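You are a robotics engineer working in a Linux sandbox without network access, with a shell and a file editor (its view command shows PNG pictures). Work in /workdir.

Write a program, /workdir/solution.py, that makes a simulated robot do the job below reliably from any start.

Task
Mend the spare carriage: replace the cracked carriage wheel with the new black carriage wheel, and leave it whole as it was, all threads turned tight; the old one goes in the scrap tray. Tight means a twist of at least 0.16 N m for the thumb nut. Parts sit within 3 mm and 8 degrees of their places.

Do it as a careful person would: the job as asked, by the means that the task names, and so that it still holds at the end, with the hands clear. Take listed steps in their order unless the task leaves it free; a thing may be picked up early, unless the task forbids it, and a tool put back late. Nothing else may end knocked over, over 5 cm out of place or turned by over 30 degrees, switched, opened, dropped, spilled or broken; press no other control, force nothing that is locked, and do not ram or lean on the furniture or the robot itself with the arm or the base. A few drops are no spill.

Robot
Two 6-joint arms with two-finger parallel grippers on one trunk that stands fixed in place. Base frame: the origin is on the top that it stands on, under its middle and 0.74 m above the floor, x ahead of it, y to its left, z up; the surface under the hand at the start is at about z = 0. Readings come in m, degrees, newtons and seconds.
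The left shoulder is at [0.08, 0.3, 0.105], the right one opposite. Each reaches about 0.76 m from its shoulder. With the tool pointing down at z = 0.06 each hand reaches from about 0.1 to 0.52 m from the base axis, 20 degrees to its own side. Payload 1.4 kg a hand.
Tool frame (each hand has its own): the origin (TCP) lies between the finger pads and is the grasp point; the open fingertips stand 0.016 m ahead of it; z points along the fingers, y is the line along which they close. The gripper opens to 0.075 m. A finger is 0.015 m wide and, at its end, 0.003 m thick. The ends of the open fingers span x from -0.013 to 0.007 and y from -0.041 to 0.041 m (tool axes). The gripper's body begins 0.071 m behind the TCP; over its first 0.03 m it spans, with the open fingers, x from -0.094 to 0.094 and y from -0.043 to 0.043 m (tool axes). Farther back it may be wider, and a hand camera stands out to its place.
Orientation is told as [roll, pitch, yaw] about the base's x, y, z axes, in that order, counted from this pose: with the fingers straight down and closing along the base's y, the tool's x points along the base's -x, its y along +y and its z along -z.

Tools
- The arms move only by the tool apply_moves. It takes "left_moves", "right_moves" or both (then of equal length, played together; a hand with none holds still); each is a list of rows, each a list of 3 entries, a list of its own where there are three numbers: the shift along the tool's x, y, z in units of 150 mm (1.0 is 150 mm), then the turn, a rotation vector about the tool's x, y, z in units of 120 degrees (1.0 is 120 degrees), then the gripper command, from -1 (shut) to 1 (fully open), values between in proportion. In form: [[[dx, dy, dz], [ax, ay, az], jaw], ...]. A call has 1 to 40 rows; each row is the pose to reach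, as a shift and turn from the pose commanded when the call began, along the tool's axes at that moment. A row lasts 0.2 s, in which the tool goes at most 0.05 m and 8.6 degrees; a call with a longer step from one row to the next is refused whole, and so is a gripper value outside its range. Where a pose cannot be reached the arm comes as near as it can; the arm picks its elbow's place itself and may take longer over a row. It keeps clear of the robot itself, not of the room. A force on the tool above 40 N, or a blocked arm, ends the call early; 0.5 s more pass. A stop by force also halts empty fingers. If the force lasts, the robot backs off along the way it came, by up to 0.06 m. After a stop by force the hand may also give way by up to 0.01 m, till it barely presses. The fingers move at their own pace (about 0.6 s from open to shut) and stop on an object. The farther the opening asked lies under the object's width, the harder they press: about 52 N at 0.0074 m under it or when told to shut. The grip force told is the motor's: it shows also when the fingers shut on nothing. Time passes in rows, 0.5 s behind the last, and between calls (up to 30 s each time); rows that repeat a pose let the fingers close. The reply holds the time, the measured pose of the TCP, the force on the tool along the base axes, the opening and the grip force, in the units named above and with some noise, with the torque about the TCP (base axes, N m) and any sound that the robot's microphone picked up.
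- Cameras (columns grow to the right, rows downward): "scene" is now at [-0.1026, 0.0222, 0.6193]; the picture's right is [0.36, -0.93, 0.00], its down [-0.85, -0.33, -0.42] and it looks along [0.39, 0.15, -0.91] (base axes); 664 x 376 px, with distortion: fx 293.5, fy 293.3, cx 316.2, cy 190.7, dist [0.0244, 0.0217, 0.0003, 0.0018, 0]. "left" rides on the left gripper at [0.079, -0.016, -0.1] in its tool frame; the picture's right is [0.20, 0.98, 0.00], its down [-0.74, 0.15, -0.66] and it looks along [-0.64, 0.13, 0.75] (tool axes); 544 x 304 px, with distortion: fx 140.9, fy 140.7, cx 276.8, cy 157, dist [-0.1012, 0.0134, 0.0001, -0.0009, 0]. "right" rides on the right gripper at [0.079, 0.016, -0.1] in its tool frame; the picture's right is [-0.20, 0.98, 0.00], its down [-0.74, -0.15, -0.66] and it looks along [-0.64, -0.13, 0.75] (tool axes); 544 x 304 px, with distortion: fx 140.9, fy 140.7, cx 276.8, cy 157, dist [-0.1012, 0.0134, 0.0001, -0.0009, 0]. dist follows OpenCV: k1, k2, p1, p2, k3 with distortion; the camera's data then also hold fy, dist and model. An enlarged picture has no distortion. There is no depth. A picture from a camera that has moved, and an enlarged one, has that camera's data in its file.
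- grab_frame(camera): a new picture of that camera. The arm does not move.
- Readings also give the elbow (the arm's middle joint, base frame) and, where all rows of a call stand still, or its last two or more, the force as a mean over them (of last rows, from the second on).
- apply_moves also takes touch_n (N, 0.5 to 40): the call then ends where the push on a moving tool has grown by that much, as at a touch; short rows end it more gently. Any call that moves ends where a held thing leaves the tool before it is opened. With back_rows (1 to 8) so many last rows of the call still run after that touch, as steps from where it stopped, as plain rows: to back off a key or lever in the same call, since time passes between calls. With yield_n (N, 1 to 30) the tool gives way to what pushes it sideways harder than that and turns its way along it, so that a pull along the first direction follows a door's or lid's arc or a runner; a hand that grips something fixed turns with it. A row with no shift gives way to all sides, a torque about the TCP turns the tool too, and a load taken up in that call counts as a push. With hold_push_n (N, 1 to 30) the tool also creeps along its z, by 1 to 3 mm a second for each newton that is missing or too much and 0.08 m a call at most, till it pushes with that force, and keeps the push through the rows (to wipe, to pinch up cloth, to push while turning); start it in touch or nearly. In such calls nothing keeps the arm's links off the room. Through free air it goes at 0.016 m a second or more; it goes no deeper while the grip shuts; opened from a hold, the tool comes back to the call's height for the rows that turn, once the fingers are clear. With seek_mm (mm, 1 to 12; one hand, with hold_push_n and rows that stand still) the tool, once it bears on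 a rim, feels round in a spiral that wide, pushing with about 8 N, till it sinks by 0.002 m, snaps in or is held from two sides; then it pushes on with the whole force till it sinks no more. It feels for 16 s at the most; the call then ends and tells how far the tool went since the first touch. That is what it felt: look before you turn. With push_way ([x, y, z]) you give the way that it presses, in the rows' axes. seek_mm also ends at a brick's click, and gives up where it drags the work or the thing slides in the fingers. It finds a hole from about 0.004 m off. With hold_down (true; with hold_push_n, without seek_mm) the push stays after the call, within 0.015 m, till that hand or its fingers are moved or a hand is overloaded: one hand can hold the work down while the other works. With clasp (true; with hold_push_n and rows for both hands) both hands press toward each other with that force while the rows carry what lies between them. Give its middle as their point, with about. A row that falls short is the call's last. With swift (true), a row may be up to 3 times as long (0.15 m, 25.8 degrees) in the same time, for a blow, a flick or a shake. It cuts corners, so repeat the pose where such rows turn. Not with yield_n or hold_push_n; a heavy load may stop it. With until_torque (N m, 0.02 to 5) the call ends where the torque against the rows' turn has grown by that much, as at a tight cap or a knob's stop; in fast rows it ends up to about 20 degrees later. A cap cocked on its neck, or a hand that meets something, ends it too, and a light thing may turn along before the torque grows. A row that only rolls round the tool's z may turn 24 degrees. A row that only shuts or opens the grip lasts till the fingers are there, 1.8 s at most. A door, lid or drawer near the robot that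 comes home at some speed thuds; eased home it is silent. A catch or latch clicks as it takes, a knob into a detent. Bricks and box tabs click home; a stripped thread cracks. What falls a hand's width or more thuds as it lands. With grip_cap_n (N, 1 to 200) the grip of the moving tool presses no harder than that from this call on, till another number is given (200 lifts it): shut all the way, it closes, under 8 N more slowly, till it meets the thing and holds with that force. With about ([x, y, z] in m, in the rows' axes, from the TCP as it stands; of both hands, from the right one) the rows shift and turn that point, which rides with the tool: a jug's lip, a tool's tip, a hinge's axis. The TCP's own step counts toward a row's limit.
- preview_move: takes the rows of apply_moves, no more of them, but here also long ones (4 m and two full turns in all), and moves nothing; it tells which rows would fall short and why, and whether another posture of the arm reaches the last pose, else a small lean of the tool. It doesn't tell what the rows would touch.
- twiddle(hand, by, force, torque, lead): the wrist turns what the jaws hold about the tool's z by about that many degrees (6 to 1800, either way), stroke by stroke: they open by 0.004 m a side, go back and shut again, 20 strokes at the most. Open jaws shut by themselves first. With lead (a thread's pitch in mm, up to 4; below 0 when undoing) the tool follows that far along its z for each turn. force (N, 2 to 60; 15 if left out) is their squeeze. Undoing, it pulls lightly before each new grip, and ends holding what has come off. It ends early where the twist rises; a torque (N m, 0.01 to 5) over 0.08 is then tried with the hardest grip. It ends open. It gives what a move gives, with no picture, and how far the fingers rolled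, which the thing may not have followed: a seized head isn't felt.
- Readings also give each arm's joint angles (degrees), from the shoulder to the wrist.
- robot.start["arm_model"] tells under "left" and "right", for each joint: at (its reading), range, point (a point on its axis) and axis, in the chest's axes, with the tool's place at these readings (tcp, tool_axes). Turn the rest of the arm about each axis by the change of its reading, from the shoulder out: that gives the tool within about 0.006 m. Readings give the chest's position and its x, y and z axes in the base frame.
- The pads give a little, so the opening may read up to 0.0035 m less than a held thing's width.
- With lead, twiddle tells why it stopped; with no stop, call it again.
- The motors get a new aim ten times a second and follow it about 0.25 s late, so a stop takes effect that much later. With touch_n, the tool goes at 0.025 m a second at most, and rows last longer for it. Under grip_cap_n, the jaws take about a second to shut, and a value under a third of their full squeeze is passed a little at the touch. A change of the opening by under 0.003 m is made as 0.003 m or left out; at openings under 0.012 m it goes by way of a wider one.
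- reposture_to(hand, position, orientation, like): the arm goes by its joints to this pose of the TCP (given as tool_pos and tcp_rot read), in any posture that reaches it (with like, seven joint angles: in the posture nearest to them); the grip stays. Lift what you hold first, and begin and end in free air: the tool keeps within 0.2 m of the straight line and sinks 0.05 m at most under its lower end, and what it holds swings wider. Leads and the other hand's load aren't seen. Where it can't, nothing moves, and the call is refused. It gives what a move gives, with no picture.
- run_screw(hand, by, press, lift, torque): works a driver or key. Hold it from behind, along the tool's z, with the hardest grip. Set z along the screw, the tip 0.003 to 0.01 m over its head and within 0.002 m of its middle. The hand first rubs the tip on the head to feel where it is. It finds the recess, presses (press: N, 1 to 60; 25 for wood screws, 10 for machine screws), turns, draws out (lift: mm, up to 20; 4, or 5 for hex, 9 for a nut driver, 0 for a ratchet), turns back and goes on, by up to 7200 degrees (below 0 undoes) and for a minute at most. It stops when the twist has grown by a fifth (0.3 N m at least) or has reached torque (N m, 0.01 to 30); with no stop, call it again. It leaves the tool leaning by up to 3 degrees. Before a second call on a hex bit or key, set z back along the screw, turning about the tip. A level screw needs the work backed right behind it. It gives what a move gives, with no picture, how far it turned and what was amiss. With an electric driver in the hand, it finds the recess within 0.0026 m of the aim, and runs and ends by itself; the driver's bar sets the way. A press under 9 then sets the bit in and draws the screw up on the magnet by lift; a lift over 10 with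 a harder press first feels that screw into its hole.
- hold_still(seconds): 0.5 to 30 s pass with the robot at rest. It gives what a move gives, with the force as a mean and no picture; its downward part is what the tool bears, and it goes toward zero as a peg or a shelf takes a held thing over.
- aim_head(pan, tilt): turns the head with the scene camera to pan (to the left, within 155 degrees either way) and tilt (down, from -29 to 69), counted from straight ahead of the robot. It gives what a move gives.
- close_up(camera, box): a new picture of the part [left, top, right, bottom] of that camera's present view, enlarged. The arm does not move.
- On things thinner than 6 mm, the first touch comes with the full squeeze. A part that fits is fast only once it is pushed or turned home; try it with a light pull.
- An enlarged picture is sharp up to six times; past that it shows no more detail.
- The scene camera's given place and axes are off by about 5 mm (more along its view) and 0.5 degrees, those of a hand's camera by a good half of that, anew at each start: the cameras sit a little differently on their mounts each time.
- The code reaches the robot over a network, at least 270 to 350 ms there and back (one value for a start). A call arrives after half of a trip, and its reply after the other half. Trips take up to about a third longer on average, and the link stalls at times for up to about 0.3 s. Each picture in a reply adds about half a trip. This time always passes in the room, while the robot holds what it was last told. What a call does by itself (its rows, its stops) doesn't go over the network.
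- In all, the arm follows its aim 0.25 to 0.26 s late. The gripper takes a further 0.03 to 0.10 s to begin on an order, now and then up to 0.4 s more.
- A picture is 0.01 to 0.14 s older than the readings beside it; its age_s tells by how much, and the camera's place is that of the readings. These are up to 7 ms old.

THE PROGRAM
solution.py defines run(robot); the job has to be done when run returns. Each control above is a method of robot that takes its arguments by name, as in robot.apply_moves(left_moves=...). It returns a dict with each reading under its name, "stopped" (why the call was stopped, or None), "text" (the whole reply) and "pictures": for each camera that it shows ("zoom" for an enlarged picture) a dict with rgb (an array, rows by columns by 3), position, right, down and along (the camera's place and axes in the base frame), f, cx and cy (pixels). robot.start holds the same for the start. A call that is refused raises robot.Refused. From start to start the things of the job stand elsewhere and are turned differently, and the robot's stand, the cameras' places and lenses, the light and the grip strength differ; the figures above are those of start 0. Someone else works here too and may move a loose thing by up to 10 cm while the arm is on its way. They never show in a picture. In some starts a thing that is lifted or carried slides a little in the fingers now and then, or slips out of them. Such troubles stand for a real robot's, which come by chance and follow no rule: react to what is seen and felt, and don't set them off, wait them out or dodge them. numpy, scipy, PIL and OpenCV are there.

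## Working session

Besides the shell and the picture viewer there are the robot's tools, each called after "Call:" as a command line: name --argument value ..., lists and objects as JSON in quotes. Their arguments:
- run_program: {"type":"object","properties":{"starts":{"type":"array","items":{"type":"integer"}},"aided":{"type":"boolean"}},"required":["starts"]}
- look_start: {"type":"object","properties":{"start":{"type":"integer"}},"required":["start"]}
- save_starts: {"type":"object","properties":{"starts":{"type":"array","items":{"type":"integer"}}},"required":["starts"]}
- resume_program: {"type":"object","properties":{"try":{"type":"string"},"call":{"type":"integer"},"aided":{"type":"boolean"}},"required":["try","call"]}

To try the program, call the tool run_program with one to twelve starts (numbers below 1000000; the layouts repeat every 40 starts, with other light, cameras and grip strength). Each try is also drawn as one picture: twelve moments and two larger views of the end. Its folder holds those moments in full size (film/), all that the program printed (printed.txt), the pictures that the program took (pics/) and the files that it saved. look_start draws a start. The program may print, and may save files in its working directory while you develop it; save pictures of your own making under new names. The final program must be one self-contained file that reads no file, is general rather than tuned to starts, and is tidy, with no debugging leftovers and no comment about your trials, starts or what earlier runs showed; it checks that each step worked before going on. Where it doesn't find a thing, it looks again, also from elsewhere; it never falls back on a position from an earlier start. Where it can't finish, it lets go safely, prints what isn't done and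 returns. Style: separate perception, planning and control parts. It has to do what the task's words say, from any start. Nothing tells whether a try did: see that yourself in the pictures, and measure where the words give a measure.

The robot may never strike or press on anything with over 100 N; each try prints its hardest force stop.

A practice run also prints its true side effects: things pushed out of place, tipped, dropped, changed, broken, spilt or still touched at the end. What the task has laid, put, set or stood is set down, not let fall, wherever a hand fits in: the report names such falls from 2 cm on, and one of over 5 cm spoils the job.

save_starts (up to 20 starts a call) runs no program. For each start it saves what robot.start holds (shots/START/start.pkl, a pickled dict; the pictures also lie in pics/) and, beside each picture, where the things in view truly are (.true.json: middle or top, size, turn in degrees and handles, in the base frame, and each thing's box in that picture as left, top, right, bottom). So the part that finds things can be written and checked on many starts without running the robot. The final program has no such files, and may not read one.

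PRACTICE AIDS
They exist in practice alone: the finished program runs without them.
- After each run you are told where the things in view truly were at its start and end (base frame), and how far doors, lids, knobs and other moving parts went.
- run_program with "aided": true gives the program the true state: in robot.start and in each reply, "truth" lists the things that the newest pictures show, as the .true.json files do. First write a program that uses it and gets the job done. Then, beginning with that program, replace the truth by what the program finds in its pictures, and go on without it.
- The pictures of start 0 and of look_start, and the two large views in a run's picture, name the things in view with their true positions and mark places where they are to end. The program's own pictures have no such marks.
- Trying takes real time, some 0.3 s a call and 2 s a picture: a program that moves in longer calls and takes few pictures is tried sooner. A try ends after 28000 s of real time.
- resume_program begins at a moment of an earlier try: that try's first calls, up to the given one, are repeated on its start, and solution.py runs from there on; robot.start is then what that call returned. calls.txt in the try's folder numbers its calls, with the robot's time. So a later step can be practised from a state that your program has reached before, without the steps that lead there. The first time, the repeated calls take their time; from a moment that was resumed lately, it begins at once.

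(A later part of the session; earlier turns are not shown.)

```bash
cd /workdir; cat src/g_arm.py; cat dev/trace.py; cat dev/t6.py
```

```text
# ======================================================================
# Control: one arm
# ======================================================================

class Trouble(Exception):
    """A step did not work."""


class Drift:
    """Learns how far the tool truly lies from where it is read.

    A Gaussian process: offsets of the joints, the tool and the base, a part that
    varies smoothly with the posture, and a part that fades as the joints move on.
    """

    JOINT_OFFSETS = np.array([1.0, 1.5, 1.5, 2.0, 2.0, 4.0])
    BY_POSTURE = np.diag(spread(1.2 * MM, 0.2) ** 2)
    FADING = np.diag(spread(0.6 * MM, 0.1) ** 2)
    POSTURE_SPAN = np.array([30.0, 25.0, 35.0, 35.0, 30.0, 80.0])
    MEMORY = 90

    def __init__(self, chain):
        self.chain, self.records, self.travel = chain, [], 0.0

    def causes(self, joints):
        """What each of the steady offsets does to the tool's pose."""
        pose, slopes = self.chain.pose_and_slopes(joints)
        tool = np.zeros_like(slopes)
        tool[..., :3, :3] = tool[..., 3:, 3:] = pose[..., :3, :3]
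        base = np.zeros_like(slopes[..., :3]) + np.eye(6)[:, :3] * 6 * MM
        return np.concatenate([slopes * self.JOINT_OFFSETS, tool * spread(2 * MM, 0.7), base], -1)

    def nearness(self, joints):
        return np.exp(-0.5 * (((self.joints - joints[..., None, :]) / self.POSTURE_SPAN) ** 2).sum(-1))

    def freshness(self, travel):
        return np.exp(-np.abs(self.travels - np.asarray(travel)[..., None]) / 25.0)

    def add(self, joints, error, covariance):
        self.records = self.records[1 - self.MEMORY:] + [(joints, self.travel, error, covariance)]
        self.joints, self.travels, errors, covariances = (np.array(column) for column in zip(*self.records))
        causes = np.vstack(self.causes(self.joints))
        matrix = (causes @ causes.T + np.kron(self.nearness(self.joints), self.BY_POSTURE)
                  + np.kron(self.freshness(self.travels), self.FADING)
                  + linalg.block_diag(*(covariances + np.diag(spread(0.1 * MM, 0.05) ** 2))))
        weights = np.linalg.solve(matrix, errors.ravel())
        self.offsets, self.weights = causes.T @ weights, weights.reshape(-1, 6)

    def error(self, joints):
        if not self.records:
            return np.zeros(np.shape(joints))
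        return (self.causes(joints) @ self.offsets + self.nearness(joints) @ self.weights @ self.BY_POSTURE
                + self.freshness(self.travel) @ self.weights @ self.FADING)


class Arm:
    """Moves one arm in true poses, making up for its joints' friction and its readings' drift."""

    FULL_OPENING, SLIM_OPENING, SHUT = 0.075, 0.015, 0.0
    ROW_SHIFT, ROW_TURN, CALL_ROWS = 0.046, 8.3, 40
    JOINT_PACES = np.array([0.35, 0.3, 0.4, 0.5, 0.8, 1.0])

    def __init__(self, robot, side):
        self.robot, self.side, self.chain = robot, side, Chain(robot.start, side)
        self.drift, self.joints = Drift(self.chain), self.chain.rest
        self.take_reading(robot.start)
        self.aim, self.jaw, self.in_step = self.read, 1.0, False
        self.play, self.sag = np.zeros(6), np.zeros(6)
        self.wide = Picture(robot.start["pictures"][side])
        self.mount, self.calibrated = inverse(self.read) @ self.wide.pose, False
        self.rest = self.chain.aloft(bearing(self.read[:2, 3] - self.chain.foot))

    # ---- state

    def take_reading(self, reply):
        def value(name):
            return reply[self.side + "_" + name]

        self.stopped = reply.get("stopped")
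        self.read = frame(Rotation.from_euler("xyz", value("tcp_rot"), degrees=True).as_matrix() @ FINGERS_DOWN,
                          value("tool_pos"))
        self.angles = [float(angle) for angle in value("joint angles")]
        joints = self.chain.joints_for(self.read, np.array(self.angles)[self.chain.moving])[0]
        self.drift.travel += np.abs(joints - self.joints).sum()
        self.joints, self.opening, self.twist = joints, value("opening"), value("torque")[2]

    @property
    def tool(self):
        """The true pose of the tool, as far as it is known."""
        return corrected(self.read, self.drift.error(self.joints))

    @property
    def camera(self):
        return self.tool @ self.mount

    def tool_at(self, joints):
        return corrected(self.chain.pose(joints), self.drift.error(joints))

    def joints_for(self, tool, seed=None, **options):
        """The joint readings that bring the tool truly to a pose, and how far they fall short."""
        joints, short = self.chain.joints_for(tool, seed, **options)
        for _ in range(2 if self.drift.records else 0):
            joints, short = self.chain.joints_for(corrected(tool, -self.drift.error(joints)), joints, **options)
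        return joints, short

    def postures_for(self, tools):
        """Postures for a series of poses, each reached from the one before."""
        postures = [self.joints]
        for first in range(0, len(tools), 4):
            postures += list(self.joints_for(np.array(tools[first:first + 4]), postures[-1])[0])
        return postures[1:]

    def lag(self, joints):
        """How far each joint trails its command; it grows with the weight that the joint bears."""
        reach = np.linalg.norm(self.chain.pose(joints)[:2, 3] - self.chain.foot)
        shoulder, elbow = (np.interp(reach, (0.2, 0.33, 0.43, 0.55), lags)
                           for lags in ((0.7, 0.97, 1.22, 1.6), (0.75, 0.8, 1.05, 1.1)))
        return np.array([0.38, shoulder, elbow, 0.75, 0.6, 0.7])

    # ---- commands: lists of joint postures, one a row

    def lead(self, postures):
        """Commands that take the joints through postures, each ahead of its joint by the joint's lag."""
        commands, last, lag = [], self.joints, self.lag(postures[-1])
        for joints in postures:
            self.play = np.clip(self.play + 8.0 * (joints - last), -lag, lag)
            commands.append(joints + self.play)
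            last = joints
        return commands

    def paced(self, postures, pace):
        """The way through postures in rows in which the wrist turns by 'pace' at most, the heavy joints by less."""
        way = np.array([self.joints, *postures])
        times = np.r_[0.0, np.cumsum((np.abs(np.diff(way, axis=0)) / (pace * self.JOINT_PACES)).max(1))]
        rows = np.linspace(0.0, times[-1], int(times[-1]) + 2)[1:]
        return np.array([np.interp(rows, times, angles) for angles in way.T]).T

    def tremor(self, end, rows, first=None):
        """Commands that shake off the joints' friction with a fading tremor at a posture, or on the way to it."""
        first = end if first is None else first
        sizes = np.linspace(2.8, 0.7, rows) * (-1) ** np.arange(rows)
        sizes[0] /= 2
        shares = np.minimum(1.0, np.arange(1, rows + 1) / (0.6 * rows))
        swing, self.play = self.lag(end) * (1, 1, -1, -1, 1, 1), np.zeros(6)
        return [first + share * (end - first) + size * swing for share, size in zip(shares, sizes)] + [end]

    def send(self, commands, opening=None, **options):
        """Set the fingers, then play the commands. False if the robot stopped early."""
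        if len(commands) and not self.in_step:
            if opening is not None:
                self.send([], opening)
            self.get_in_step()
        poses, last, pace = [], self.aim, 3 if options.get("swift") else 1
        if opening is not None:
            self.jaw = float(np.clip(2 * opening / self.FULL_OPENING - 1, -1, 1))
            poses.append(last)
        for pose in self.chain.pose(np.array(commands) + self.sag) if len(commands) else ():
            distance, angle = gap(last, pose)
            parts = int(max(distance / self.ROW_SHIFT, angle / self.ROW_TURN) / pace) + 1
            poses += [between(last, pose, k / parts) for k in range(1, parts + 1)]
            last = pose
        for first in range(0, len(poses), self.CALL_ROWS):
            batch = poses[first:first + self.CALL_ROWS]
            twists = [to_twist(inverse(self.aim) @ pose).round(7) for pose in batch]
            moves = [[(twist[:3] / 0.15).tolist(), (np.degrees(twist[3:]) / 120).tolist(), self.jaw] for twist in twists]
            reply = self.robot.apply_moves(**{self.side + "_moves": moves}, **options)
            self.take_reading(reply)
            self.aim = batch[-1]
            if self.stopped or "out of reach" in reply["text"]:
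                self.aim, self.play, self.in_step = self.read, np.zeros(6), False
                return not self.stopped and first + self.CALL_ROWS >= len(poses)
        return True

    def get_in_step(self):
        """Give the arm an absolute command where it stands, so that later relative ones are exact."""
        aim = self.read
        angles = Rotation.from_matrix(aim[:3, :3] @ FINGERS_DOWN).as_euler("xyz", degrees=True)
        try:
            self.take_reading(self.robot.reposture_to(hand=self.side, position=aim[:3, 3].tolist(),
                                                      orientation=angles.tolist(), like=self.angles))
        except self.robot.Refused:
            return
        self.aim, self.in_step = aim, not self.stopped

    # ---- moves

    def move(self, commands, opening=None, **options):
        """A move that is meant to run to its end."""
        if not self.send(commands, opening, **options):
            raise Trouble(self.stopped or "a pose is out of reach")

    def line(self, tool, pace=6 * MM, start=None):
        """Postures along a straight line; 'pace' is the way of one row."""
        start = self.tool if start is None else start
        distance, angle = gap(start, tool)
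        rows = int(max(distance / pace, angle / 6.0)) + 1
        return self.postures_for([between(start, tool, k / rows) for k in range(1, rows + 1)])

    def glide(self, tool, pace=6 * MM, start=None, opening=None):
        self.move(self.lead(self.line(tool, pace, start)), opening)

    def settle(self, tool, rows=12):
        """In free air, go to a pose and come to rest there; learns how the joints hang back."""
        postures = self.line(tool)
        self.move(self.lead(postures) + self.tremor(postures[-1], rows))
        miss = postures[-1] - self.joints
        if np.abs(miss).max() > 2.0:
            self.in_step = False
        else:
            self.sag = np.clip(self.sag + 0.35 * np.clip(miss, -0.6, 0.6), -1.5, 1.5)

    def press(self, tool, start, rows=20):
        """Tremble on the way to a pose that may lie beyond what the hand touches."""
        first, end = self.postures_for([start, tool])
        self.move(self.tremor(end, rows, first))

    # ---- the hand camera

    def close_up(self, points, margin=10):
        """An enlarged picture round points given in the camera's frame."""
        points = points[points[:, 2] > 0.25 * np.linalg.norm(points, axis=1)]
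        if not len(points):
            raise Trouble("the thing to look at is out of the hand camera's view")
        return close_up(self.robot, self.side, self.wide, points, margin)

    def calibrate(self):
        """Find how the camera sits on the hand from the fingertips' outlines."""
        if not self.calibrated:
            guess = inverse(self.mount)
            tips = np.array([(0.0, side * self.opening / 2, z) for side in (1, -1) for z in (-10 * MM, FINGERTIP)])
            fit = Fit(self.close_up(moved(guess, tips), 14), make_fingertips(self.opening), guess, spread(4 * MM, 0.3))
            if fit.solve(30, scales=(0.96, 1.0, 1.04)).share > 0.85:
                self.mount, self.calibrated = inverse(fit.pose), True

    def learn_pose(self, fit, thing, doubt=np.zeros(6)):
        """Take in a fit of a thing whose pose is known up to a doubt: it tells where the tool truly is."""
        tool = thing @ inverse(fit.pose) @ inverse(self.mount)
        lever = moved(inverse(thing), tool[:3, 3])
        spreading = np.kron(np.eye(2), thing[:3, :3]) @ np.block(
            [[np.eye(3), np.cross(np.eye(3), lever).T], [np.zeros((3, 3)), np.eye(3)]])
        covariance = 2.0 * fit.covariance + np.diag(doubt ** 2)
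        self.drift.add(self.joints, pose_error(tool, self.read), spreading @ covariance @ spreading.T)


import pickle, time, traceback
np.set_printoptions(precision=1,suppress=True,linewidth=220)
_LOG=open('log.txt','w'); _S={'calls':0,'t':0.0,'pic':0,'depth':0,'truth':None,'F':{}}
def log(*a):
    print('%4d %6.1f'%(_S['calls'],_S['t']),'  '*_S['depth'],*[round(float(x),3) if isinstance(x,(float,np.floating)) else x for x in a],file=_LOG,flush=True)
class _Spy:
    def __init__(s,r): s.r=r; s.start=r.start; s.Refused=r.Refused
    def __getattr__(s,name):
        def call(**k):
            _S['calls']+=1
            r=getattr(s.r,name)(**k); _S['t']=r.get('time_s',_S['t'])
            if r.get('truth'): _S['truth']=r['truth']
            for side in ('left','right'):
                if side+'_ft_force' in r: _S['F'][side]=r[side+'_ft_force']
            t=r.get('text',''); 
            if r.get('stopped'): log('!! STOP',name,r['stopped'])
            for l in t.split('\n'):
                if any(w in l.lower() for w in ('sound','heard','thud','crack','click','short')) and 'truth' not in l: log('!! TEXT',l[:200])
            return r
        return call
def _name(x):
    if isinstance(x,Part): return '%s(%s %.1f)'%(x.kind.name,x.place,x.lift*1e3)
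    if isinstance(x,Kind): return x.name
    if isinstance(x,Strokes): return 'S%d/%.0f..%.0f'%(x.lean,x.low,x.high)
    if isinstance(x,Transfer): return 'T(cost %.1f lean %d end %s)'%(x.cost,round(np.degrees(np.arctan2(x.grip[0,2],-x.grip[2,2]))),_name(x.end))
    if isinstance(x,np.ndarray) and x.shape==(4,4): return '[%.1f %.1f %.1f h%.0f t%.1f]'%(*(x[:3,3]*1e3),heading(x),min(tilt(x),180-tilt(x)))
    if isinstance(x,(float,np.floating)): return '%.4g'%x
    if isinstance(x,(int,str,bool)) or x is None: return str(x)
    return ''
def _wrap(cls,name,after=None,enter=True):
    f=getattr(cls,name)
    def g(self,*a,**k):
        if enter: log('>',name,self.arm.side if hasattr(self,'arm') else '',*[n for n in map(_name,a) if n])
        _S['depth']+=enter
        try: r=f(self,*a,**k)
        finally: _S['depth']-=enter
        if after: after(self,r,*a,**k)
        return r
    g.__name__=name; setattr(cls,name,g)
def _save(fit,tag):
    im=np.clip(fit.picture.rgb[:,:,::-1],0,255).astype(np.uint8).copy()
    cs,_=cv2.findContours(fit.covered,cv2.RETR_LIST,cv2.CHAIN_APPROX_SIMPLE); cv2.drawContours(im,cs,-1,(255,0,255),1)
    rows=fit.samples(fit.pose)
    if len(rows):
        px,n=fit.in_picture(rows,fit.pose); off,m=fit.nearest_edges(rows,px,n,2)
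        for p,o,k in zip(px,off,m): cv2.circle(im,(int(p[0]*16),int(p[1]*16)),16,(0,255,0) if k>.3 and abs(o)<1.3 else (0,0,255),-1,cv2.LINE_AA,4)
    cv2.putText(im,'%d %s %.2f %d'%(_S['calls'],tag,fit.share,fit.count),(3,im.shape[0]-5),0,0.5,(0,255,255),1)
    cv2.imwrite('f%04d_%s.jpg'%(_S['calls'],tag),im)
_KINDS=(TRAY_KIND,TOP_PLATE_KIND,NUT_KIND,SPACER_KIND,NEW_WHEEL_KIND,CRACKED_WHEEL_KIND); _FITS=[]
def _fit(self,fit,model,pose,*a,**k):
    tag=next((k.name.replace(' ','')+('' if k.model is model else 'X') for k in _KINDS if model[0][0] in (k.model[0][0],k.loose[0][0],k.gleaming[0][0])),'carriage')
    d=to_twist(inverse(fit.guess)@fit.pose); sd=np.sqrt(np.diag(fit.covariance))
    log('fit',tag,'%.2f'%fit.share,fit.count,*(['q%.2f'%fit.quality()] if tag[-1]=='X' else []),'d',d[:3]*1e3,np.degrees(d[3:]),'sd',sd[:3]*1e3,np.degrees(sd[3:]))
    if fit.share<0.75 or tag not in('carriage','thumbnut'): _save(fit,tag)
def _exam(self,r,robot,kind,spot,known):
    log('examine',kind.name,spot*1e3,'%.2f'%r[0].share,r[0].count,_name(r[1])); _save(r[0],'scene')
def _state(tag):
    def f(self,r,*a,**k):
        arm=self if isinstance(self,Arm) else self.arm
        log(tag,_name(r),'tool',_name(arm.tool),'F',_S['F'].get(arm.side),'T',arm.twist,'o %.1f'%(arm.opening*1e3))
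    return f
def _settle(self,r,tool,*a,**k):
    e=pose_error(self.tool,tool); log('settled',e[:3]*1e3,np.degrees(e[3:]),'sag',self.sag)
def _hold(self,r): log('hold',_name(inverse(self.hold)),'part',_name(inverse(self.bench.carriage)@self.arm.tool@self.hold),'o %.1f'%(self.arm.opening*1e3),'F',_S['F'].get(self.arm.side))
def _room(self,r):
    R=self.bench.room; im=np.dstack([np.clip(R.elbow_room*2500,0,255),np.clip(R.distances[...,10]*1500,0,255),(R.distances[...,10]<0)*255]).astype(np.uint8)
    cv2.imwrite('room%04d.png'%_S['calls'],cv2.resize(im[::-1,::-1],None,fx=4,fy=4,interpolation=0))
def _survey(self,r):
    b=self.bench; log('carriage',_name(b.carriage),'cracked',b.cracked_wheel.seat[:2,3]*1e3,'tray',_name(b.tray.pose),'wheel',_name(b.new_wheel.pose))
    pickle.dump((self.robot.start,b.carriage,b.tray.pose,b.new_wheel.pose,[(v.picture,v.body) for v in self.overviews]) if False else
                dict(carriage=b.carriage,tray=b.tray.pose,wheel=b.new_wheel.pose,dist=b.room.distances.astype(np.float16),elbow=b.room.elbow_room.astype(np.float16)),open('survey.pkl','wb'))
for n in ('take','set_down','fit_on','unscrew','screw_down','close_in','rest','recover','travel','rise'): _wrap(Worker,n)
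_wrap(Worker,'tighten',_state('tightened')); _wrap(Worker,'turn',_state('turned'),False); _wrap(Worker,'swing_back',_state('swung'),False); _wrap(Worker,'pull_free',_state('pulled'),False); _wrap(Eye,'height_over_carriage',lambda s,r,p: log('height %.1f read %.1f'%(r*1e3,s.arm.read[2,3]*1e3)),False); _wrap(Worker,'release',_state('released'),False)
_wrap(Worker,'check_hold',_hold,False); _wrap(Arm,'settle',_settle,False); _wrap(Arm,'press',_state('pressed'),False)
_wrap(Arm,'calibrate',lambda s,r: s.calibrated or log('NOT CALIBRATED',s.side),False)
_wrap(Eye,'fit',_fit,False); _wrap(Eye,'lift_of',lambda s,r,n: log('lift',None if r is None else r*1e3,'believed',n.lift*1e3),False); _wrap(Overview,'examine',_exam,False)
for n in ('remove','scrap','install'): _wrap(Job,n)
def _truths(kind):
    key={'thumb nut':'nut','spacer':'spacer','top plate':'top plate','new wheel':'wheel','cracked wheel':'wheel'}[kind.name]
    return [(t['name'],np.array(t['centre'])*1e3,t.get('tilt')) for t in (_S['truth'] or []) if key in t['name'] and 'centre' in t]
def _seek(s,r,kind,spot,reach):
    log('seek',kind.name,spot*1e3,reach,'->',None if r is None else (moved(r,kind.height/2*UP)*1e3,r[:3,2].round(2).tolist()),'TRUTH',_truths(kind))
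_wrap(Eye,'seek',_seek,False); _wrap(Eye,'sees_on_post',lambda s,r,p: log('on post?',r),False); _wrap(Worker,'look_for',lambda s,r,p,*a: log('looked',_name(p),_name(p.pose)))
_wrap(Eye,'follow',lambda s,r,p,n: log('follow',r,moved(p.pose,p.kind.height/2*UP)*1e3,p.pose[:3,2].round(2).tolist()),False)
_wrap(Job,'survey',_survey); _wrap(Job,'map_room',_room,False); _wrap(Job,'note',lambda s,r,t: log('!! TROUBLE',str(t)),False)
_send=Arm.send; _D=open('sends.txt','w')
def _send2(self,commands,opening=None,**k):
    before=self.joints; r=_send(self,commands,opening,**k)
    if len(commands) and r:
        import sys
        print(_S['calls'],self.side,sys._getframe(2).f_code.co_name,int(self.jaw==-1),len(commands),*np.r_[before,commands[max(0,len(commands)-3)],commands[-1],self.play,self.sag,self.joints].round(3),file=_D,flush=True)
    return r
Arm.send=_send2
_run=run
def run(robot):
    t=time.process_time()
    try: _run(_Spy(robot))
    except Exception:
        log(traceback.format_exc()); raise
    log('END cpu',time.process_time()-t)
"""offline planner test on saved starts"""
from lib import *
class R: pass
def truth_bench(s):
    st=pickle.load(open(f'../shots/{s}/start.pkl','rb'))
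    T=[t for c in ('scene','left','right') for t in json.load(open(f'../shots/{s}/pics/000_{c}.true.json'))['things']]
    r=R(); r.start=st; job=Job(r); b=job.bench
    top=[t for t in T if t['name']=='top plate'][0]
    b.set_carriage(upright([*top['centre'][:2],0],top['yaw']+90)@shift(.002),0)
    w=[t for t in T if t['name'][0]=='b' and t['centre'][2]<.01]; tr=[t for t in T if t['name']=='scrap tray' and 'centre' in t]
    if w: b.new_wheel.place,b.new_wheel.pose='table',upright([*w[0]['centre'][:2],0])
    if tr: b.tray.place,b.tray.pose='table',upright([*tr[0]['centre'][:2],0],tr[0]['yaw']+(90 if tr[0]['size'][0]<tr[0]['size'][1] else 0))
    pic=Picture(st['pictures']['scene'])
    job.overviews=[Overview(pic,pic.pose,[e for w in job.workers for e in w.arm.chain.body(w.arm.joints)])]; job.map_room()
    job.workers.sort(key=lambda worker: np.linalg.norm(b.carriage[:2, 3] - worker.arm.chain.foot))
    return job
def lean_of(g): return round(float(np.degrees(np.arctan2(g[0,2],-g[2,2]))))
if __name__=='__main__':
  for s in map(int,sys.argv[1:]):
    job=truth_bench(s); b=job.bench; t0=time.time(); out=[]
    for step,part in job.steps():
        place={'remove':'table','scrap':'tray','install':'carriage'}[step.__name__]
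        txt=''
        if part.kind is NUT_KIND and place=='table':
            k=job.workers[0].planner(part).strokes(); txt='S-- ' if k is None else f'S{k.lean}/{k.high-k.low:.0f} '
        if part.place=='lost' or (place=='tray' and b.tray.place=='lost'): out.append('??'); part.place=place if place!='tray' else 'lost'; continue
        ts=[job.plan_transfer(part,place,w,job.workers[0]) for w in (job.workers if part.kind in (NEW_WHEEL_KIND,CRACKED_WHEEL_KIND) else job.workers[:1])]
        out.append(txt+'|'.join('--' if t is None else f'{lean_of(t.grip)}:{t.cost:.1f}' for t in ts))
        ts=[t for t in ts if t]
        part.place=place
        if ts: part.pose=ts[0].end
        elif place!='carriage': part.place='lost'
    print(s,job.workers[0].arm.side,f'{time.time()-t0:.0f}s',', '.join(out),flush=True)
```

```bash
cd /workdir/dev; python3 t39.py | cut -c1-170; ls ../shots | tr '\n' ' '
```

```text
rt5  380 l lean  140 world -46.6 roll   1.9 tcp  32.2 tip  16.0 back  17.6 body  11.0 err [ 0.6 -0.4 18.5] nutz 6.6 n=5 FAIL
302 1027 r lean  140 world -46.3 roll  -3.2 tcp  33.0 tip  16.1 back  17.7 body  11.2 err [-0.1 -0.5 20.4] nutz 5.4 n=5 FAIL
302  381 r lean  140 world -45.6 roll  -2.6 tcp  30.5 tip  13.9 back  15.7 body  10.6 err [ 1.  -0.3 18.8] nutz 4.6 n=5 FAIL
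t36  414 l lean   50 world -45.5 roll  -5.1 tcp  30.5 tip  12.8 back  14.4 body   8.4 err [ 7.4 -6.  10.9] nutz 10.2 n=5 FAIL
rt5  673 l lean  140 world -45.3 roll   1.7 tcp  30.3 tip  14.0 back  15.9 body  11.9 err [ 3.1 -0.6 16.2] nutz 6.9 n=5 FAIL
302  616 r lean  140 world -45.2 roll  -1.2 tcp  31.2 tip  15.1 back  17.1 body  13.4 err [-1.8  0.5 10.1] nutz 13.7 n=5 FAIL
rt5  237 l lean  140 world -45.0 roll   2.6 tcp  30.1 tip  13.4 back  15.4 body  11.5 err [ 2.6  0.  16. ] nutz 6.9 n=5 FAIL
rt5  295 l lean   50 world -44.5 roll   1.1 tcp  29.0 tip  12.9 back  15.1 body  12.8 err [-4.2  0.3  8.5] nutz 11.2 n=5 FAIL
302  436 r lean  140 world -44.4 roll  -3.0 tcp  28.1 tip  11.2 back  13.3 body  10.3 err [ 3.4 -1.7 16.7] nutz 4.2 n=5 FAIL
302  520 r lean   50 world -44.4 roll  -0.5 tcp  29.1 tip  13.2 back  15.5 body  13.7 err [-5.9 -0.1 10.5] nutz 9.1 n=5 FAIL
t20  527 l lean   50 world -43.8 roll   1.2 tcp  36.9 tip  20.7 back  23.1 body  21.9 err [-8.4 -6.2 10.7] nutz 16.5 n=5 FAIL
302  935 r lean   50 world -43.6 roll   0.3 tcp  28.9 tip  13.1 back  15.6 body  15.2 err [0.2 0.7 6.2] nutz 13.3 n=5 FAIL
t28  491 l lean  140 world -43.6 roll   1.8 tcp  29.7 tip  13.1 back  15.5 body  14.6 err [-2.2 -0.9 15.5] nutz 6.8 n=5 FAIL
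302  798 r lean  140 world -43.4 roll  -0.2 tcp  27.5 tip  11.7 back  14.2 body  14.4 err [-1.5 -0.8 11.2] nutz 8.8 n=5 FAIL
t28  622 l lean  140 world -43.4 roll   0.5 tcp  29.2 tip  13.2 back  15.8 body  15.8 err [-1.1  0.1 14.8] nutz 7.0 n=5 FAIL
t20  338 l lean  140 world -43.4 roll  -0.2 tcp  26.5 tip  10.7 back  13.3 body  13.4 err [0.9 0.6 9.2] nutz 9.8 n=5 FAIL
rt5  699 l lean  140 world -43.3 roll  -3.3 tcp  27.6 tip  10.3 back  12.7 body  11.7 err [-1.2  0.8 10. ] nutz 10.0 n=5 FAIL
302  644 r lean  140 world -43.3 roll  -0.5 tcp  26.6 tip  10.7 back  13.2 body  13.5 err [-2.8  1.3  6.8] nutz 12.2 n=5 FAIL
rt5  126 l lean  140 world -43.2 roll   2.7 tcp  28.6 tip  11.6 back  14.1 body  13.6 err [ 1.4 -0.5  8.7] nutz 12.4 n=5 FAIL
302  123 r lean  140 world -43.1 roll  -1.8 tcp  25.6 tip   9.0 back  11.6 body  11.6 err [ 0.3  1.3 12.7] nutz 5.3 n=5 FAIL
t20  311 l lean  140 world -43.0 roll   4.7 tcp  29.4 tip  11.6 back  13.9 body  12.8 err [ 1.6 -0.5 13.3] nutz 8.5 n=5 FAIL
t13  454 l lean  140 world -43.0 roll   1.1 tcp  27.3 tip  11.0 back  13.7 body  14.2 err [2.  0.5 7. ] nutz 12.8 n=5 FAIL
t20  113 l lean  140 world -42.9 roll  -0.8 tcp  25.4 tip   9.3 back  11.9 body  12.7 err [1.8 0.5 8.5] nutz 9.4 n=5 FAIL
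302  827 r lean  140 world -42.7 roll  -3.5 tcp  27.4 tip  10.0 back  12.6 body  12.6 err [-0.7 -0.2  8.3] nutz 11.5 n=5 FAIL
t36  123 l lean  140 world -42.6 roll  -0.9 tcp  29.7 tip  13.4 back  16.2 body  17.5 err [2.3 0.1 8.1] nutz 14.1 n=5 FAIL
t28  646 l lean  140 world -42.2 roll   4.2 tcp  25.6 tip   7.9 back  10.5 body  11.1 err [-1.8  1.6 10.6] nutz 7.4 n=2 FAIL
t20  365 l lean  140 world -42.1 roll   0.9 tcp  40.2 tip  23.8 back  26.7 body  29.0 err [-4.1 -0.2 26. ] nutz 6.5 n=5 FAIL
t13  207 l lean  140 world -42.0 roll   2.3 tcp  26.2 tip   9.3 back  12.1 body  14.0 err [0.4 0.1 6. ] nutz 12.6 n=5 FAIL
rt5  409 l lean  140 world -41.9 roll  -0.8 tcp  23.4 tip   7.1 back  10.1 body  12.8 err [-2.3  0.8  9.2] nutz 6.4 n=5 FAIL
t36  858 l lean  140 world -41.7 roll   3.4 tcp  26.2 tip   8.7 back  11.6 body  13.5 err [-0.9 -0.3 10.5] nutz 8.1 n=5 FAIL
t20  479 l lean   50 world -41.6 roll   2.0 tcp  23.4 tip   6.6 back   9.5 body  12.4 err [-0.5  0.6  0.9] nutz 12.9 n=1 ok
t36  491 l lean  140 world -41.3 roll  -0.9 tcp  25.7 tip   9.3 back  12.4 body  16.1 err [ 0.4 -0.1  8.6] nutz 9.3 n=5 FAIL
t36  532 l lean  140 world -41.2 roll  -0.9 tcp  25.7 tip   9.3 back  12.5 body  16.4 err [ 0.5 -0.7  7.5] nutz 10.4 n=5 FAIL
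t36  750 l lean  140 world -41.2 roll  -0.8 tcp  24.6 tip   8.3 back  11.5 body  15.5 err [-0.1 -2.7  7.5] nutz 9.4 n=5 FAIL
t36  331 l lean  140 world -41.1 roll   0.0 tcp  25.6 tip   9.6 back  12.8 body  17.3 err [-1.5 -1.9  8.9] nutz 8.9 n=5 FAIL
rt5  610 l lean   50 world -41.0 roll   1.2 tcp  25.7 tip   9.2 back  12.4 body  16.7 err [ 0.8 -0.2  0.9] nutz 15.1 n=3 ok
t36  273 l lean  140 world -40.5 roll   0.1 tcp  25.4 tip   9.3 back  12.6 body  18.2 err [ 0.8 -2.3  7. ] nutz 10.6 n=5 FAIL
rt5  815 l lean   50 world -40.5 roll   1.5 tcp  24.3 tip   7.5 back  10.8 body  16.0 err [ 0.4  0.8 -0.3] nutz 14.7 n=1 ok
t28  400 l lean  140 world -39.9 roll  -2.3 tcp  21.7 tip   4.5 back   8.0 body  13.8 err [ 0.9 -0.1  5.1] nutz 8.6 n=5 ok
t13  356 l lean  140 world -38.2 roll   1.4 tcp  20.0 tip   3.1 back   7.1 body  16.4 err [1.  0.9 0.6] nutz 11.2 n=2 ok
rt5  521 l lean  140 world -38.0 roll   0.5 tcp  18.9 tip   2.4 back   6.4 body  16.5 err [-0.9  1.3 -0.2] nutz 10.8 n=2 ok
t28  666 l lean  140 world -37.8 roll   1.9 tcp  21.5 tip   4.3 back   8.3 body  18.3 err [-1.4  5.5  4.3] nutz 9.2 n=5 FAIL
t13  232 l lean  150 world -33.5 roll  -0.1 tcp  18.5 tip   1.8 back   7.1 body  25.7 err [-3.3 -0.2 -0. ] nutz 9.5 n=5 ok
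t36  560 l lean  150 world -33.5 roll   0.9 tcp  19.6 tip   2.5 back   7.8 body  26.2 err [-2.5 -0.7  2.1] nutz 8.4 n=5 ok
t36  508 l lean  150 world -33.0 roll   0.2 tcp  19.1 tip   2.3 back   7.8 body  27.3 err [-0.5  1.1 -0.2] nutz 10.3 n=1 FAIL
t36  776 l lean  150 world -32.9 roll   3.4 tcp  20.7 tip   2.4 back   7.7 body  26.2 err [-2.7  1.5  3.8] nutz 7.8 n=5 ok
t20  383 l lean  150 world -32.4 roll  -0.1 tcp  18.3 tip   1.6 back   7.2 body  27.9 err [-0.5 -0.4 -0.4] nutz 9.7 n=1 ok
t36  142 l lean  150 world -32.3 roll   1.6 tcp  20.8 tip   3.3 back   8.9 body  29.2 err [ 1.1 -1.   0.5] nutz 11.3 n=2 ok
302  460 r lean  150 world -31.8 roll  -1.8 tcp  19.5 tip   1.9 back   7.6 body  28.6 err [-4.9  0.7  3.9] nutz 6.4 n=5 FAIL
t28  690 l lean  150 world -31.7 roll   3.2 tcp  21.7 tip   3.5 back   9.1 body  29.7 err [-0.6 -0.6 -0.3] nutz 12.9 n=4 ok
rt5  438 l lean  150 world -31.7 roll  -0.2 tcp  18.3 tip   1.5 back   7.3 body  29.2 err [ 0.6 -0.2  0.1] nutz 9.2 n=1 ok
rt5  142 l lean  150 world -31.4 roll  -1.3 tcp  19.0 tip   1.6 back   7.4 body  29.5 err [-0.5  0.   0.4] nutz 9.4 n=1 ok
t20  630 l lean   60 world -31.3 roll   1.9 tcp  24.8 tip   7.1 back  12.9 body  34.9 err [ 0.7  0.3 -2.5] nutz 16.2 n=5 ok
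t28  169 l lean   60 world -31.1 roll   1.0 tcp  24.0 tip   6.7 back  12.6 body  35.4 err [-0.   0.  -1.8] nutz 14.7 n=3 ok
t13  471 l lean  150 world -30.7 roll   3.3 tcp  20.6 tip   2.3 back   8.2 body  30.6 err [-0.   1.2 -1.2] nutz 12.6 n=1 ok
t20  597 l lean  150 world -30.6 roll   1.4 tcp  19.4 tip   1.9 back   8.0 body  31.5 err [-0.6 -0.3  2.9] nutz 7.3 n=5 ok
t28  510 l lean  150 world -30.5 roll   3.3 tcp  21.2 tip   2.9 back   8.8 body  31.6 err [-0.5 -0.1  1.2] nutz 10.8 n=2 ok
t36  662 l lean  150 world -30.5 roll   0.7 tcp  17.9 tip   0.8 back   6.9 body  30.8 err [-1.9  1.7  2.3] nutz 6.3 n=5 ok
t28  308 l lean  150 world -30.3 roll   1.9 tcp  22.2 tip   4.5 back  10.6 body  34.4 err [-0.1  0.8  3. ] nutz 9.9 n=5 ok
302  147 r lean  150 world -30.1 roll  -2.5 tcp  20.6 tip   2.5 back   8.6 body  32.5 err [-0.9 -1.9  2.2] nutz 9.0 n=5 ok
302  406 r lean  150 world -30.1 roll  -3.2 tcp  20.4 tip   2.1 back   8.1 body  31.7 err [ 0.6 -0.7  3.3] nutz 7.8 n=5 FAIL
t36  301 l lean  150 world -30.1 roll   3.4 tcp  18.6 tip   0.3 back   6.3 body  29.9 err [-1.  -0.5 -1.4] nutz 10.7 n=5 ok
302 1044 r lean  150 world -29.8 roll  -1.1 tcp  19.6 tip   2.2 back   8.4 body  33.4 err [ 0.4 -0.1  1.8] nutz 8.5 n=1 ok
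t28  247 l lean  150 world -29.8 roll   2.6 tcp  22.2 tip   4.2 back  10.4 body  34.9 err [0.5 2.3 3.7] nutz 9.2 n=5 ok
302  851 r lean  150 world -29.7 roll  -4.1 tcp  20.3 tip   1.6 back   7.7 body  31.6 err [-0.5 -0.8  3.6] nutz 7.5 n=5 ok
t28  215 l lean  150 world -29.5 roll   2.1 tcp  22.0 tip   4.2 back  10.4 body  35.6 err [-0.4 -0.4  3.7] nutz 9.0 n=5 ok
rt5  720 l lean  150 world -29.4 roll   2.5 tcp  18.0 tip   0.0 back   6.3 body  31.4 err [-0.5 -0.1 -0.2] nutz 8.9 n=2 ok
302  315 r lean  150 world -29.3 roll  -2.9 tcp  20.0 tip   1.8 back   8.1 body  33.4 err [-0.9  0.1  2.7] nutz 8.0 n=5 ok
t36  243 l lean  150 world -29.2 roll   3.6 tcp  22.2 tip   3.7 back   9.9 body  35.0 err [-1.5  1.4  3.9] nutz 9.0 n=5 ok
t20  223 l lean  150 world -28.5 roll   2.3 tcp  18.8 tip   0.8 back   7.3 body  34.3 err [ 0.2 -1.6  2.3] nutz 7.1 n=5 ok
t20  140 l lean  150 world -28.0 roll   1.9 tcp  20.7 tip   2.8 back   9.5 body  37.5 err [ 2.  -1.6 -1.5] nutz 12.7 n=5 ok
302  703 r lean  150 world -27.7 roll  -3.4 tcp  18.7 tip   0.2 back   6.9 body  34.8 err [ 1.  -0.8  2.8] nutz 6.4 n=5 ok
302  233 r lean  150 world -27.3 roll  -3.0 tcp  20.0 tip   1.7 back   8.5 body  37.4 err [-0.2 -0.5 -0.1] nutz 10.6 n=3 ok
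302  346 r lean  150 world -27.2 roll  -2.8 tcp  18.2 tip  -0.1 back   6.8 body  35.9 err [ 0.8 -0.2 -1.6] nutz 10.3 n=3 ok
t13  503 l lean   70 world -22.2 roll   2.5 tcp  23.1 tip   4.9 back  13.0 body  51.1 err [-1.   1.1 -3.5] nutz 14.6 n=5 ok
t28  429 l lean   70 world -21.7 roll  -0.7 tcp  21.3 tip   3.9 back  12.2 body  51.8 err [-0.  -1.  -3.7] nutz 13.0 n=5 ok
t13  384 l lean   70 world -21.4 roll  -1.4 tcp  26.3 tip   8.6 back  16.9 body  56.8 err [0.5 0.2 0.1] nutz 14.2 n=3 ok
t28  565 l lean   70 world -21.1 roll   1.8 tcp  26.2 tip   8.3 back  16.7 body  56.9 err [ 0.9 -1.1  0.3] nutz 13.9 n=1 ok
t20  170 l lean   70 world -21.1 roll  -0.1 tcp  24.2 tip   7.0 back  15.6 body  56.5 err [-0.  -0.1 -1.4] nutz 13.5 n=4 ok
t20  415 l lean   70 world -21.1 roll  -2.2 tcp  23.7 tip   5.6 back  14.0 body  54.2 err [ 0.6 -0.8 -2.8] nutz 14.4 n=5 ok
t13  266 l lean   70 world -21.0 roll   0.9 tcp  24.5 tip   7.0 back  15.5 body  56.2 err [ 2.6  2.  -1.9] nutz 14.4 n=5 ok
rt5  750 l lean   80 world -11.8 roll  -0.2 tcp  25.8 tip   8.8 back  19.5 body  76.0 err [-0.6 -0.6 -1.4] nutz 14.5 n=4 ok
302  732 r lean   80 world -11.1 roll   1.4 tcp  25.4 tip   7.9 back  18.7 body  75.7 err [ 0.1  0.3 -2. ] nutz 14.7 n=4 ok
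302  884 r lean   80 world -11.0 roll   1.3 tcp  25.4 tip   8.0 back  18.7 body  75.9 err [ 0.8  0.3 -2.1] nutz 14.8 n=5 ok
302  179 r lean   80 world -10.9 roll   1.9 tcp  24.6 tip   6.9 back  17.6 body  74.9 err [ 1.7  0.5 -2.2] nutz 14.1 n=5 ok
302  261 r lean   80 world -10.7 roll  -1.2 tcp  26.3 tip   8.9 back  19.8 body  77.5 err [1.9 0.2 0. ] nutz 13.6 n=3 ok
t13  148 l lean   80 world -10.6 roll   1.0 tcp  31.1 tip  13.8 back  24.7 body  82.7 err [-0.3 -1.2  5.8] nutz 12.6 n=5 ok
t20  544 l lean  -80 world  12.2 roll   0.7 tcp  26.5 tip   9.3 back  21.5 body  75.7 err [ 0.3 -0.1 -0.3] nutz 14.2 n=1 ok
302  672 r lean  150 world  15.9 roll  -2.7 tcp 101.3 tip  83.1 back  94.9 body 142.4 err [-16.4  -8.7  85. ] nutz 7.3 n=5 FAIL
t13  547 l lean  -70 world  20.2 roll   0.9 tcp  25.9 tip   8.4 back  19.9 body  59.7 err [ 1.   0.1 -0.9] nutz 14.6 n=1 ok
t36  883 l lean -150 world  29.7 roll  -0.6 tcp  17.3 tip   0.1 back  10.4 body  32.1 err [-1.6  5.4  1. ] nutz 7.1 n=5 ok
302  964 r lean  -60 world  29.8 roll   0.1 tcp  24.2 tip   7.3 back  17.5 body  38.9 err [-1.2  1.6 -2.5] nutz 15.4 n=5 ok
rt5  262 l lean -150 world  30.1 roll   1.3 tcp  18.5 tip   1.1 back  11.3 body  32.2 err [-2.3  2.4  1.4] nutz 8.0 n=5 ok
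302  486 r lean -150 world  30.6 roll   0.5 tcp  17.5 tip   0.5 back  10.6 body  30.6 err [-3.7 -1.2  1.2] nutz 7.2 n=5 ok
302  550 r lean  -50 world  39.5 roll   0.3 tcp  21.7 tip   5.4 back  14.1 body  16.5 err [-0.7 -1.  -3.6] nutz 15.2 n=5 ok
t36  363 l lean -140 world  39.6 roll   0.3 tcp  17.0 tip   0.7 back   9.5 body  11.7 err [-2.6  5.9  2.1] nutz 7.0 n=5 FAIL
rt5  326 l lean  -50 world  39.7 roll   2.3 tcp  23.7 tip   6.5 back  15.0 body  16.9 err [-0.1 -0.6 -2.2] nutz 15.8 n=5 ok
t28  337 r lean  -50 world  39.9 roll  -1.0 tcp  29.3 tip  12.7 back  21.3 body  22.9 err [0.4 0.6 0.8] nutz 18.5 n=2 ok
t36  445 l lean  -50 world  40.0 roll   2.6 tcp  22.4 tip   5.2 back  13.7 body  15.1 err [ 1.8 -0.8 -2. ] nutz 14.5 n=5 ok
t36  599 r lean  -50 world  40.0 roll  -3.7 tcp  29.9 tip  12.2 back  20.6 body  21.7 err [0.4 1.2 0.9] nutz 19.1 n=5 ok
t28  545 r lean  -50 world  40.1 roll   0.5 tcp  24.4 tip   8.0 back  16.7 body  17.8 err [-5.1 -2.8 -4.3] nutz 18.7 n=5 FAIL
t28  719 r lean  -50 world  40.2 roll  -0.6 tcp  30.6 tip  14.2 back  22.8 body  23.8 err [0.  0.  1.9] nutz 18.7 n=2 ok
t36  699 r lean  -50 world  40.3 roll  -2.1 tcp  24.7 tip   7.7 back  16.2 body  16.9 err [-1.5 -0.6 -3.3] nutz 18.2 n=5 ok
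t36  173 r lean  -50 world  40.3 roll  -0.4 tcp  33.3 tip  17.0 back  25.6 body  26.3 err [-1.7 -0.6 -0.1] nutz 23.4 n=2 ok
t36  380 l lean -140 world  40.8 roll   0.4 tcp  18.1 tip   1.9 back  10.4 body  10.2 err [0.9 1.5 0.7] nutz 9.5 n=1 ok
t28  141 l lean -140 world  41.2 roll  -0.7 tcp  18.0 tip   1.7 back  10.1 body   9.2 err [-1.   1.3  1.8] nutz 8.4 n=5 ok
t36  803 r lean  -50 world  41.5 roll  -2.5 tcp  30.4 tip  13.3 back  21.6 body  19.9 err [ 1.  -0.   1.4] nutz 19.4 n=1 ok
rt5  553 r lean  -50 world  42.6 roll  -2.0 tcp  35.4 tip  18.7 back  26.8 body  23.0 err [0.5 0.4 0.9] nutz 25.0 n=3 ok
rt5  175 r lean  -50 world  43.1 roll  -1.5 tcp  35.6 tip  19.1 back  27.2 body  22.5 err [-0.6  1.5  1. ] nutz 25.2 n=3 ok
rt5  465 r lean  -50 world  44.7 roll   0.3 tcp  33.2 tip  17.5 back  25.3 body  17.3 err [ 0.8 -0.1  0.1] nutz 24.1 n=1 ok
0 1 10 11 12 13 14 15 16 17 18 19 2 20 21 22 23 24 25 26 27 28 29 3 30 31 32 33 34 35 36 37 38 39 4 5 6 7 8 9 
```

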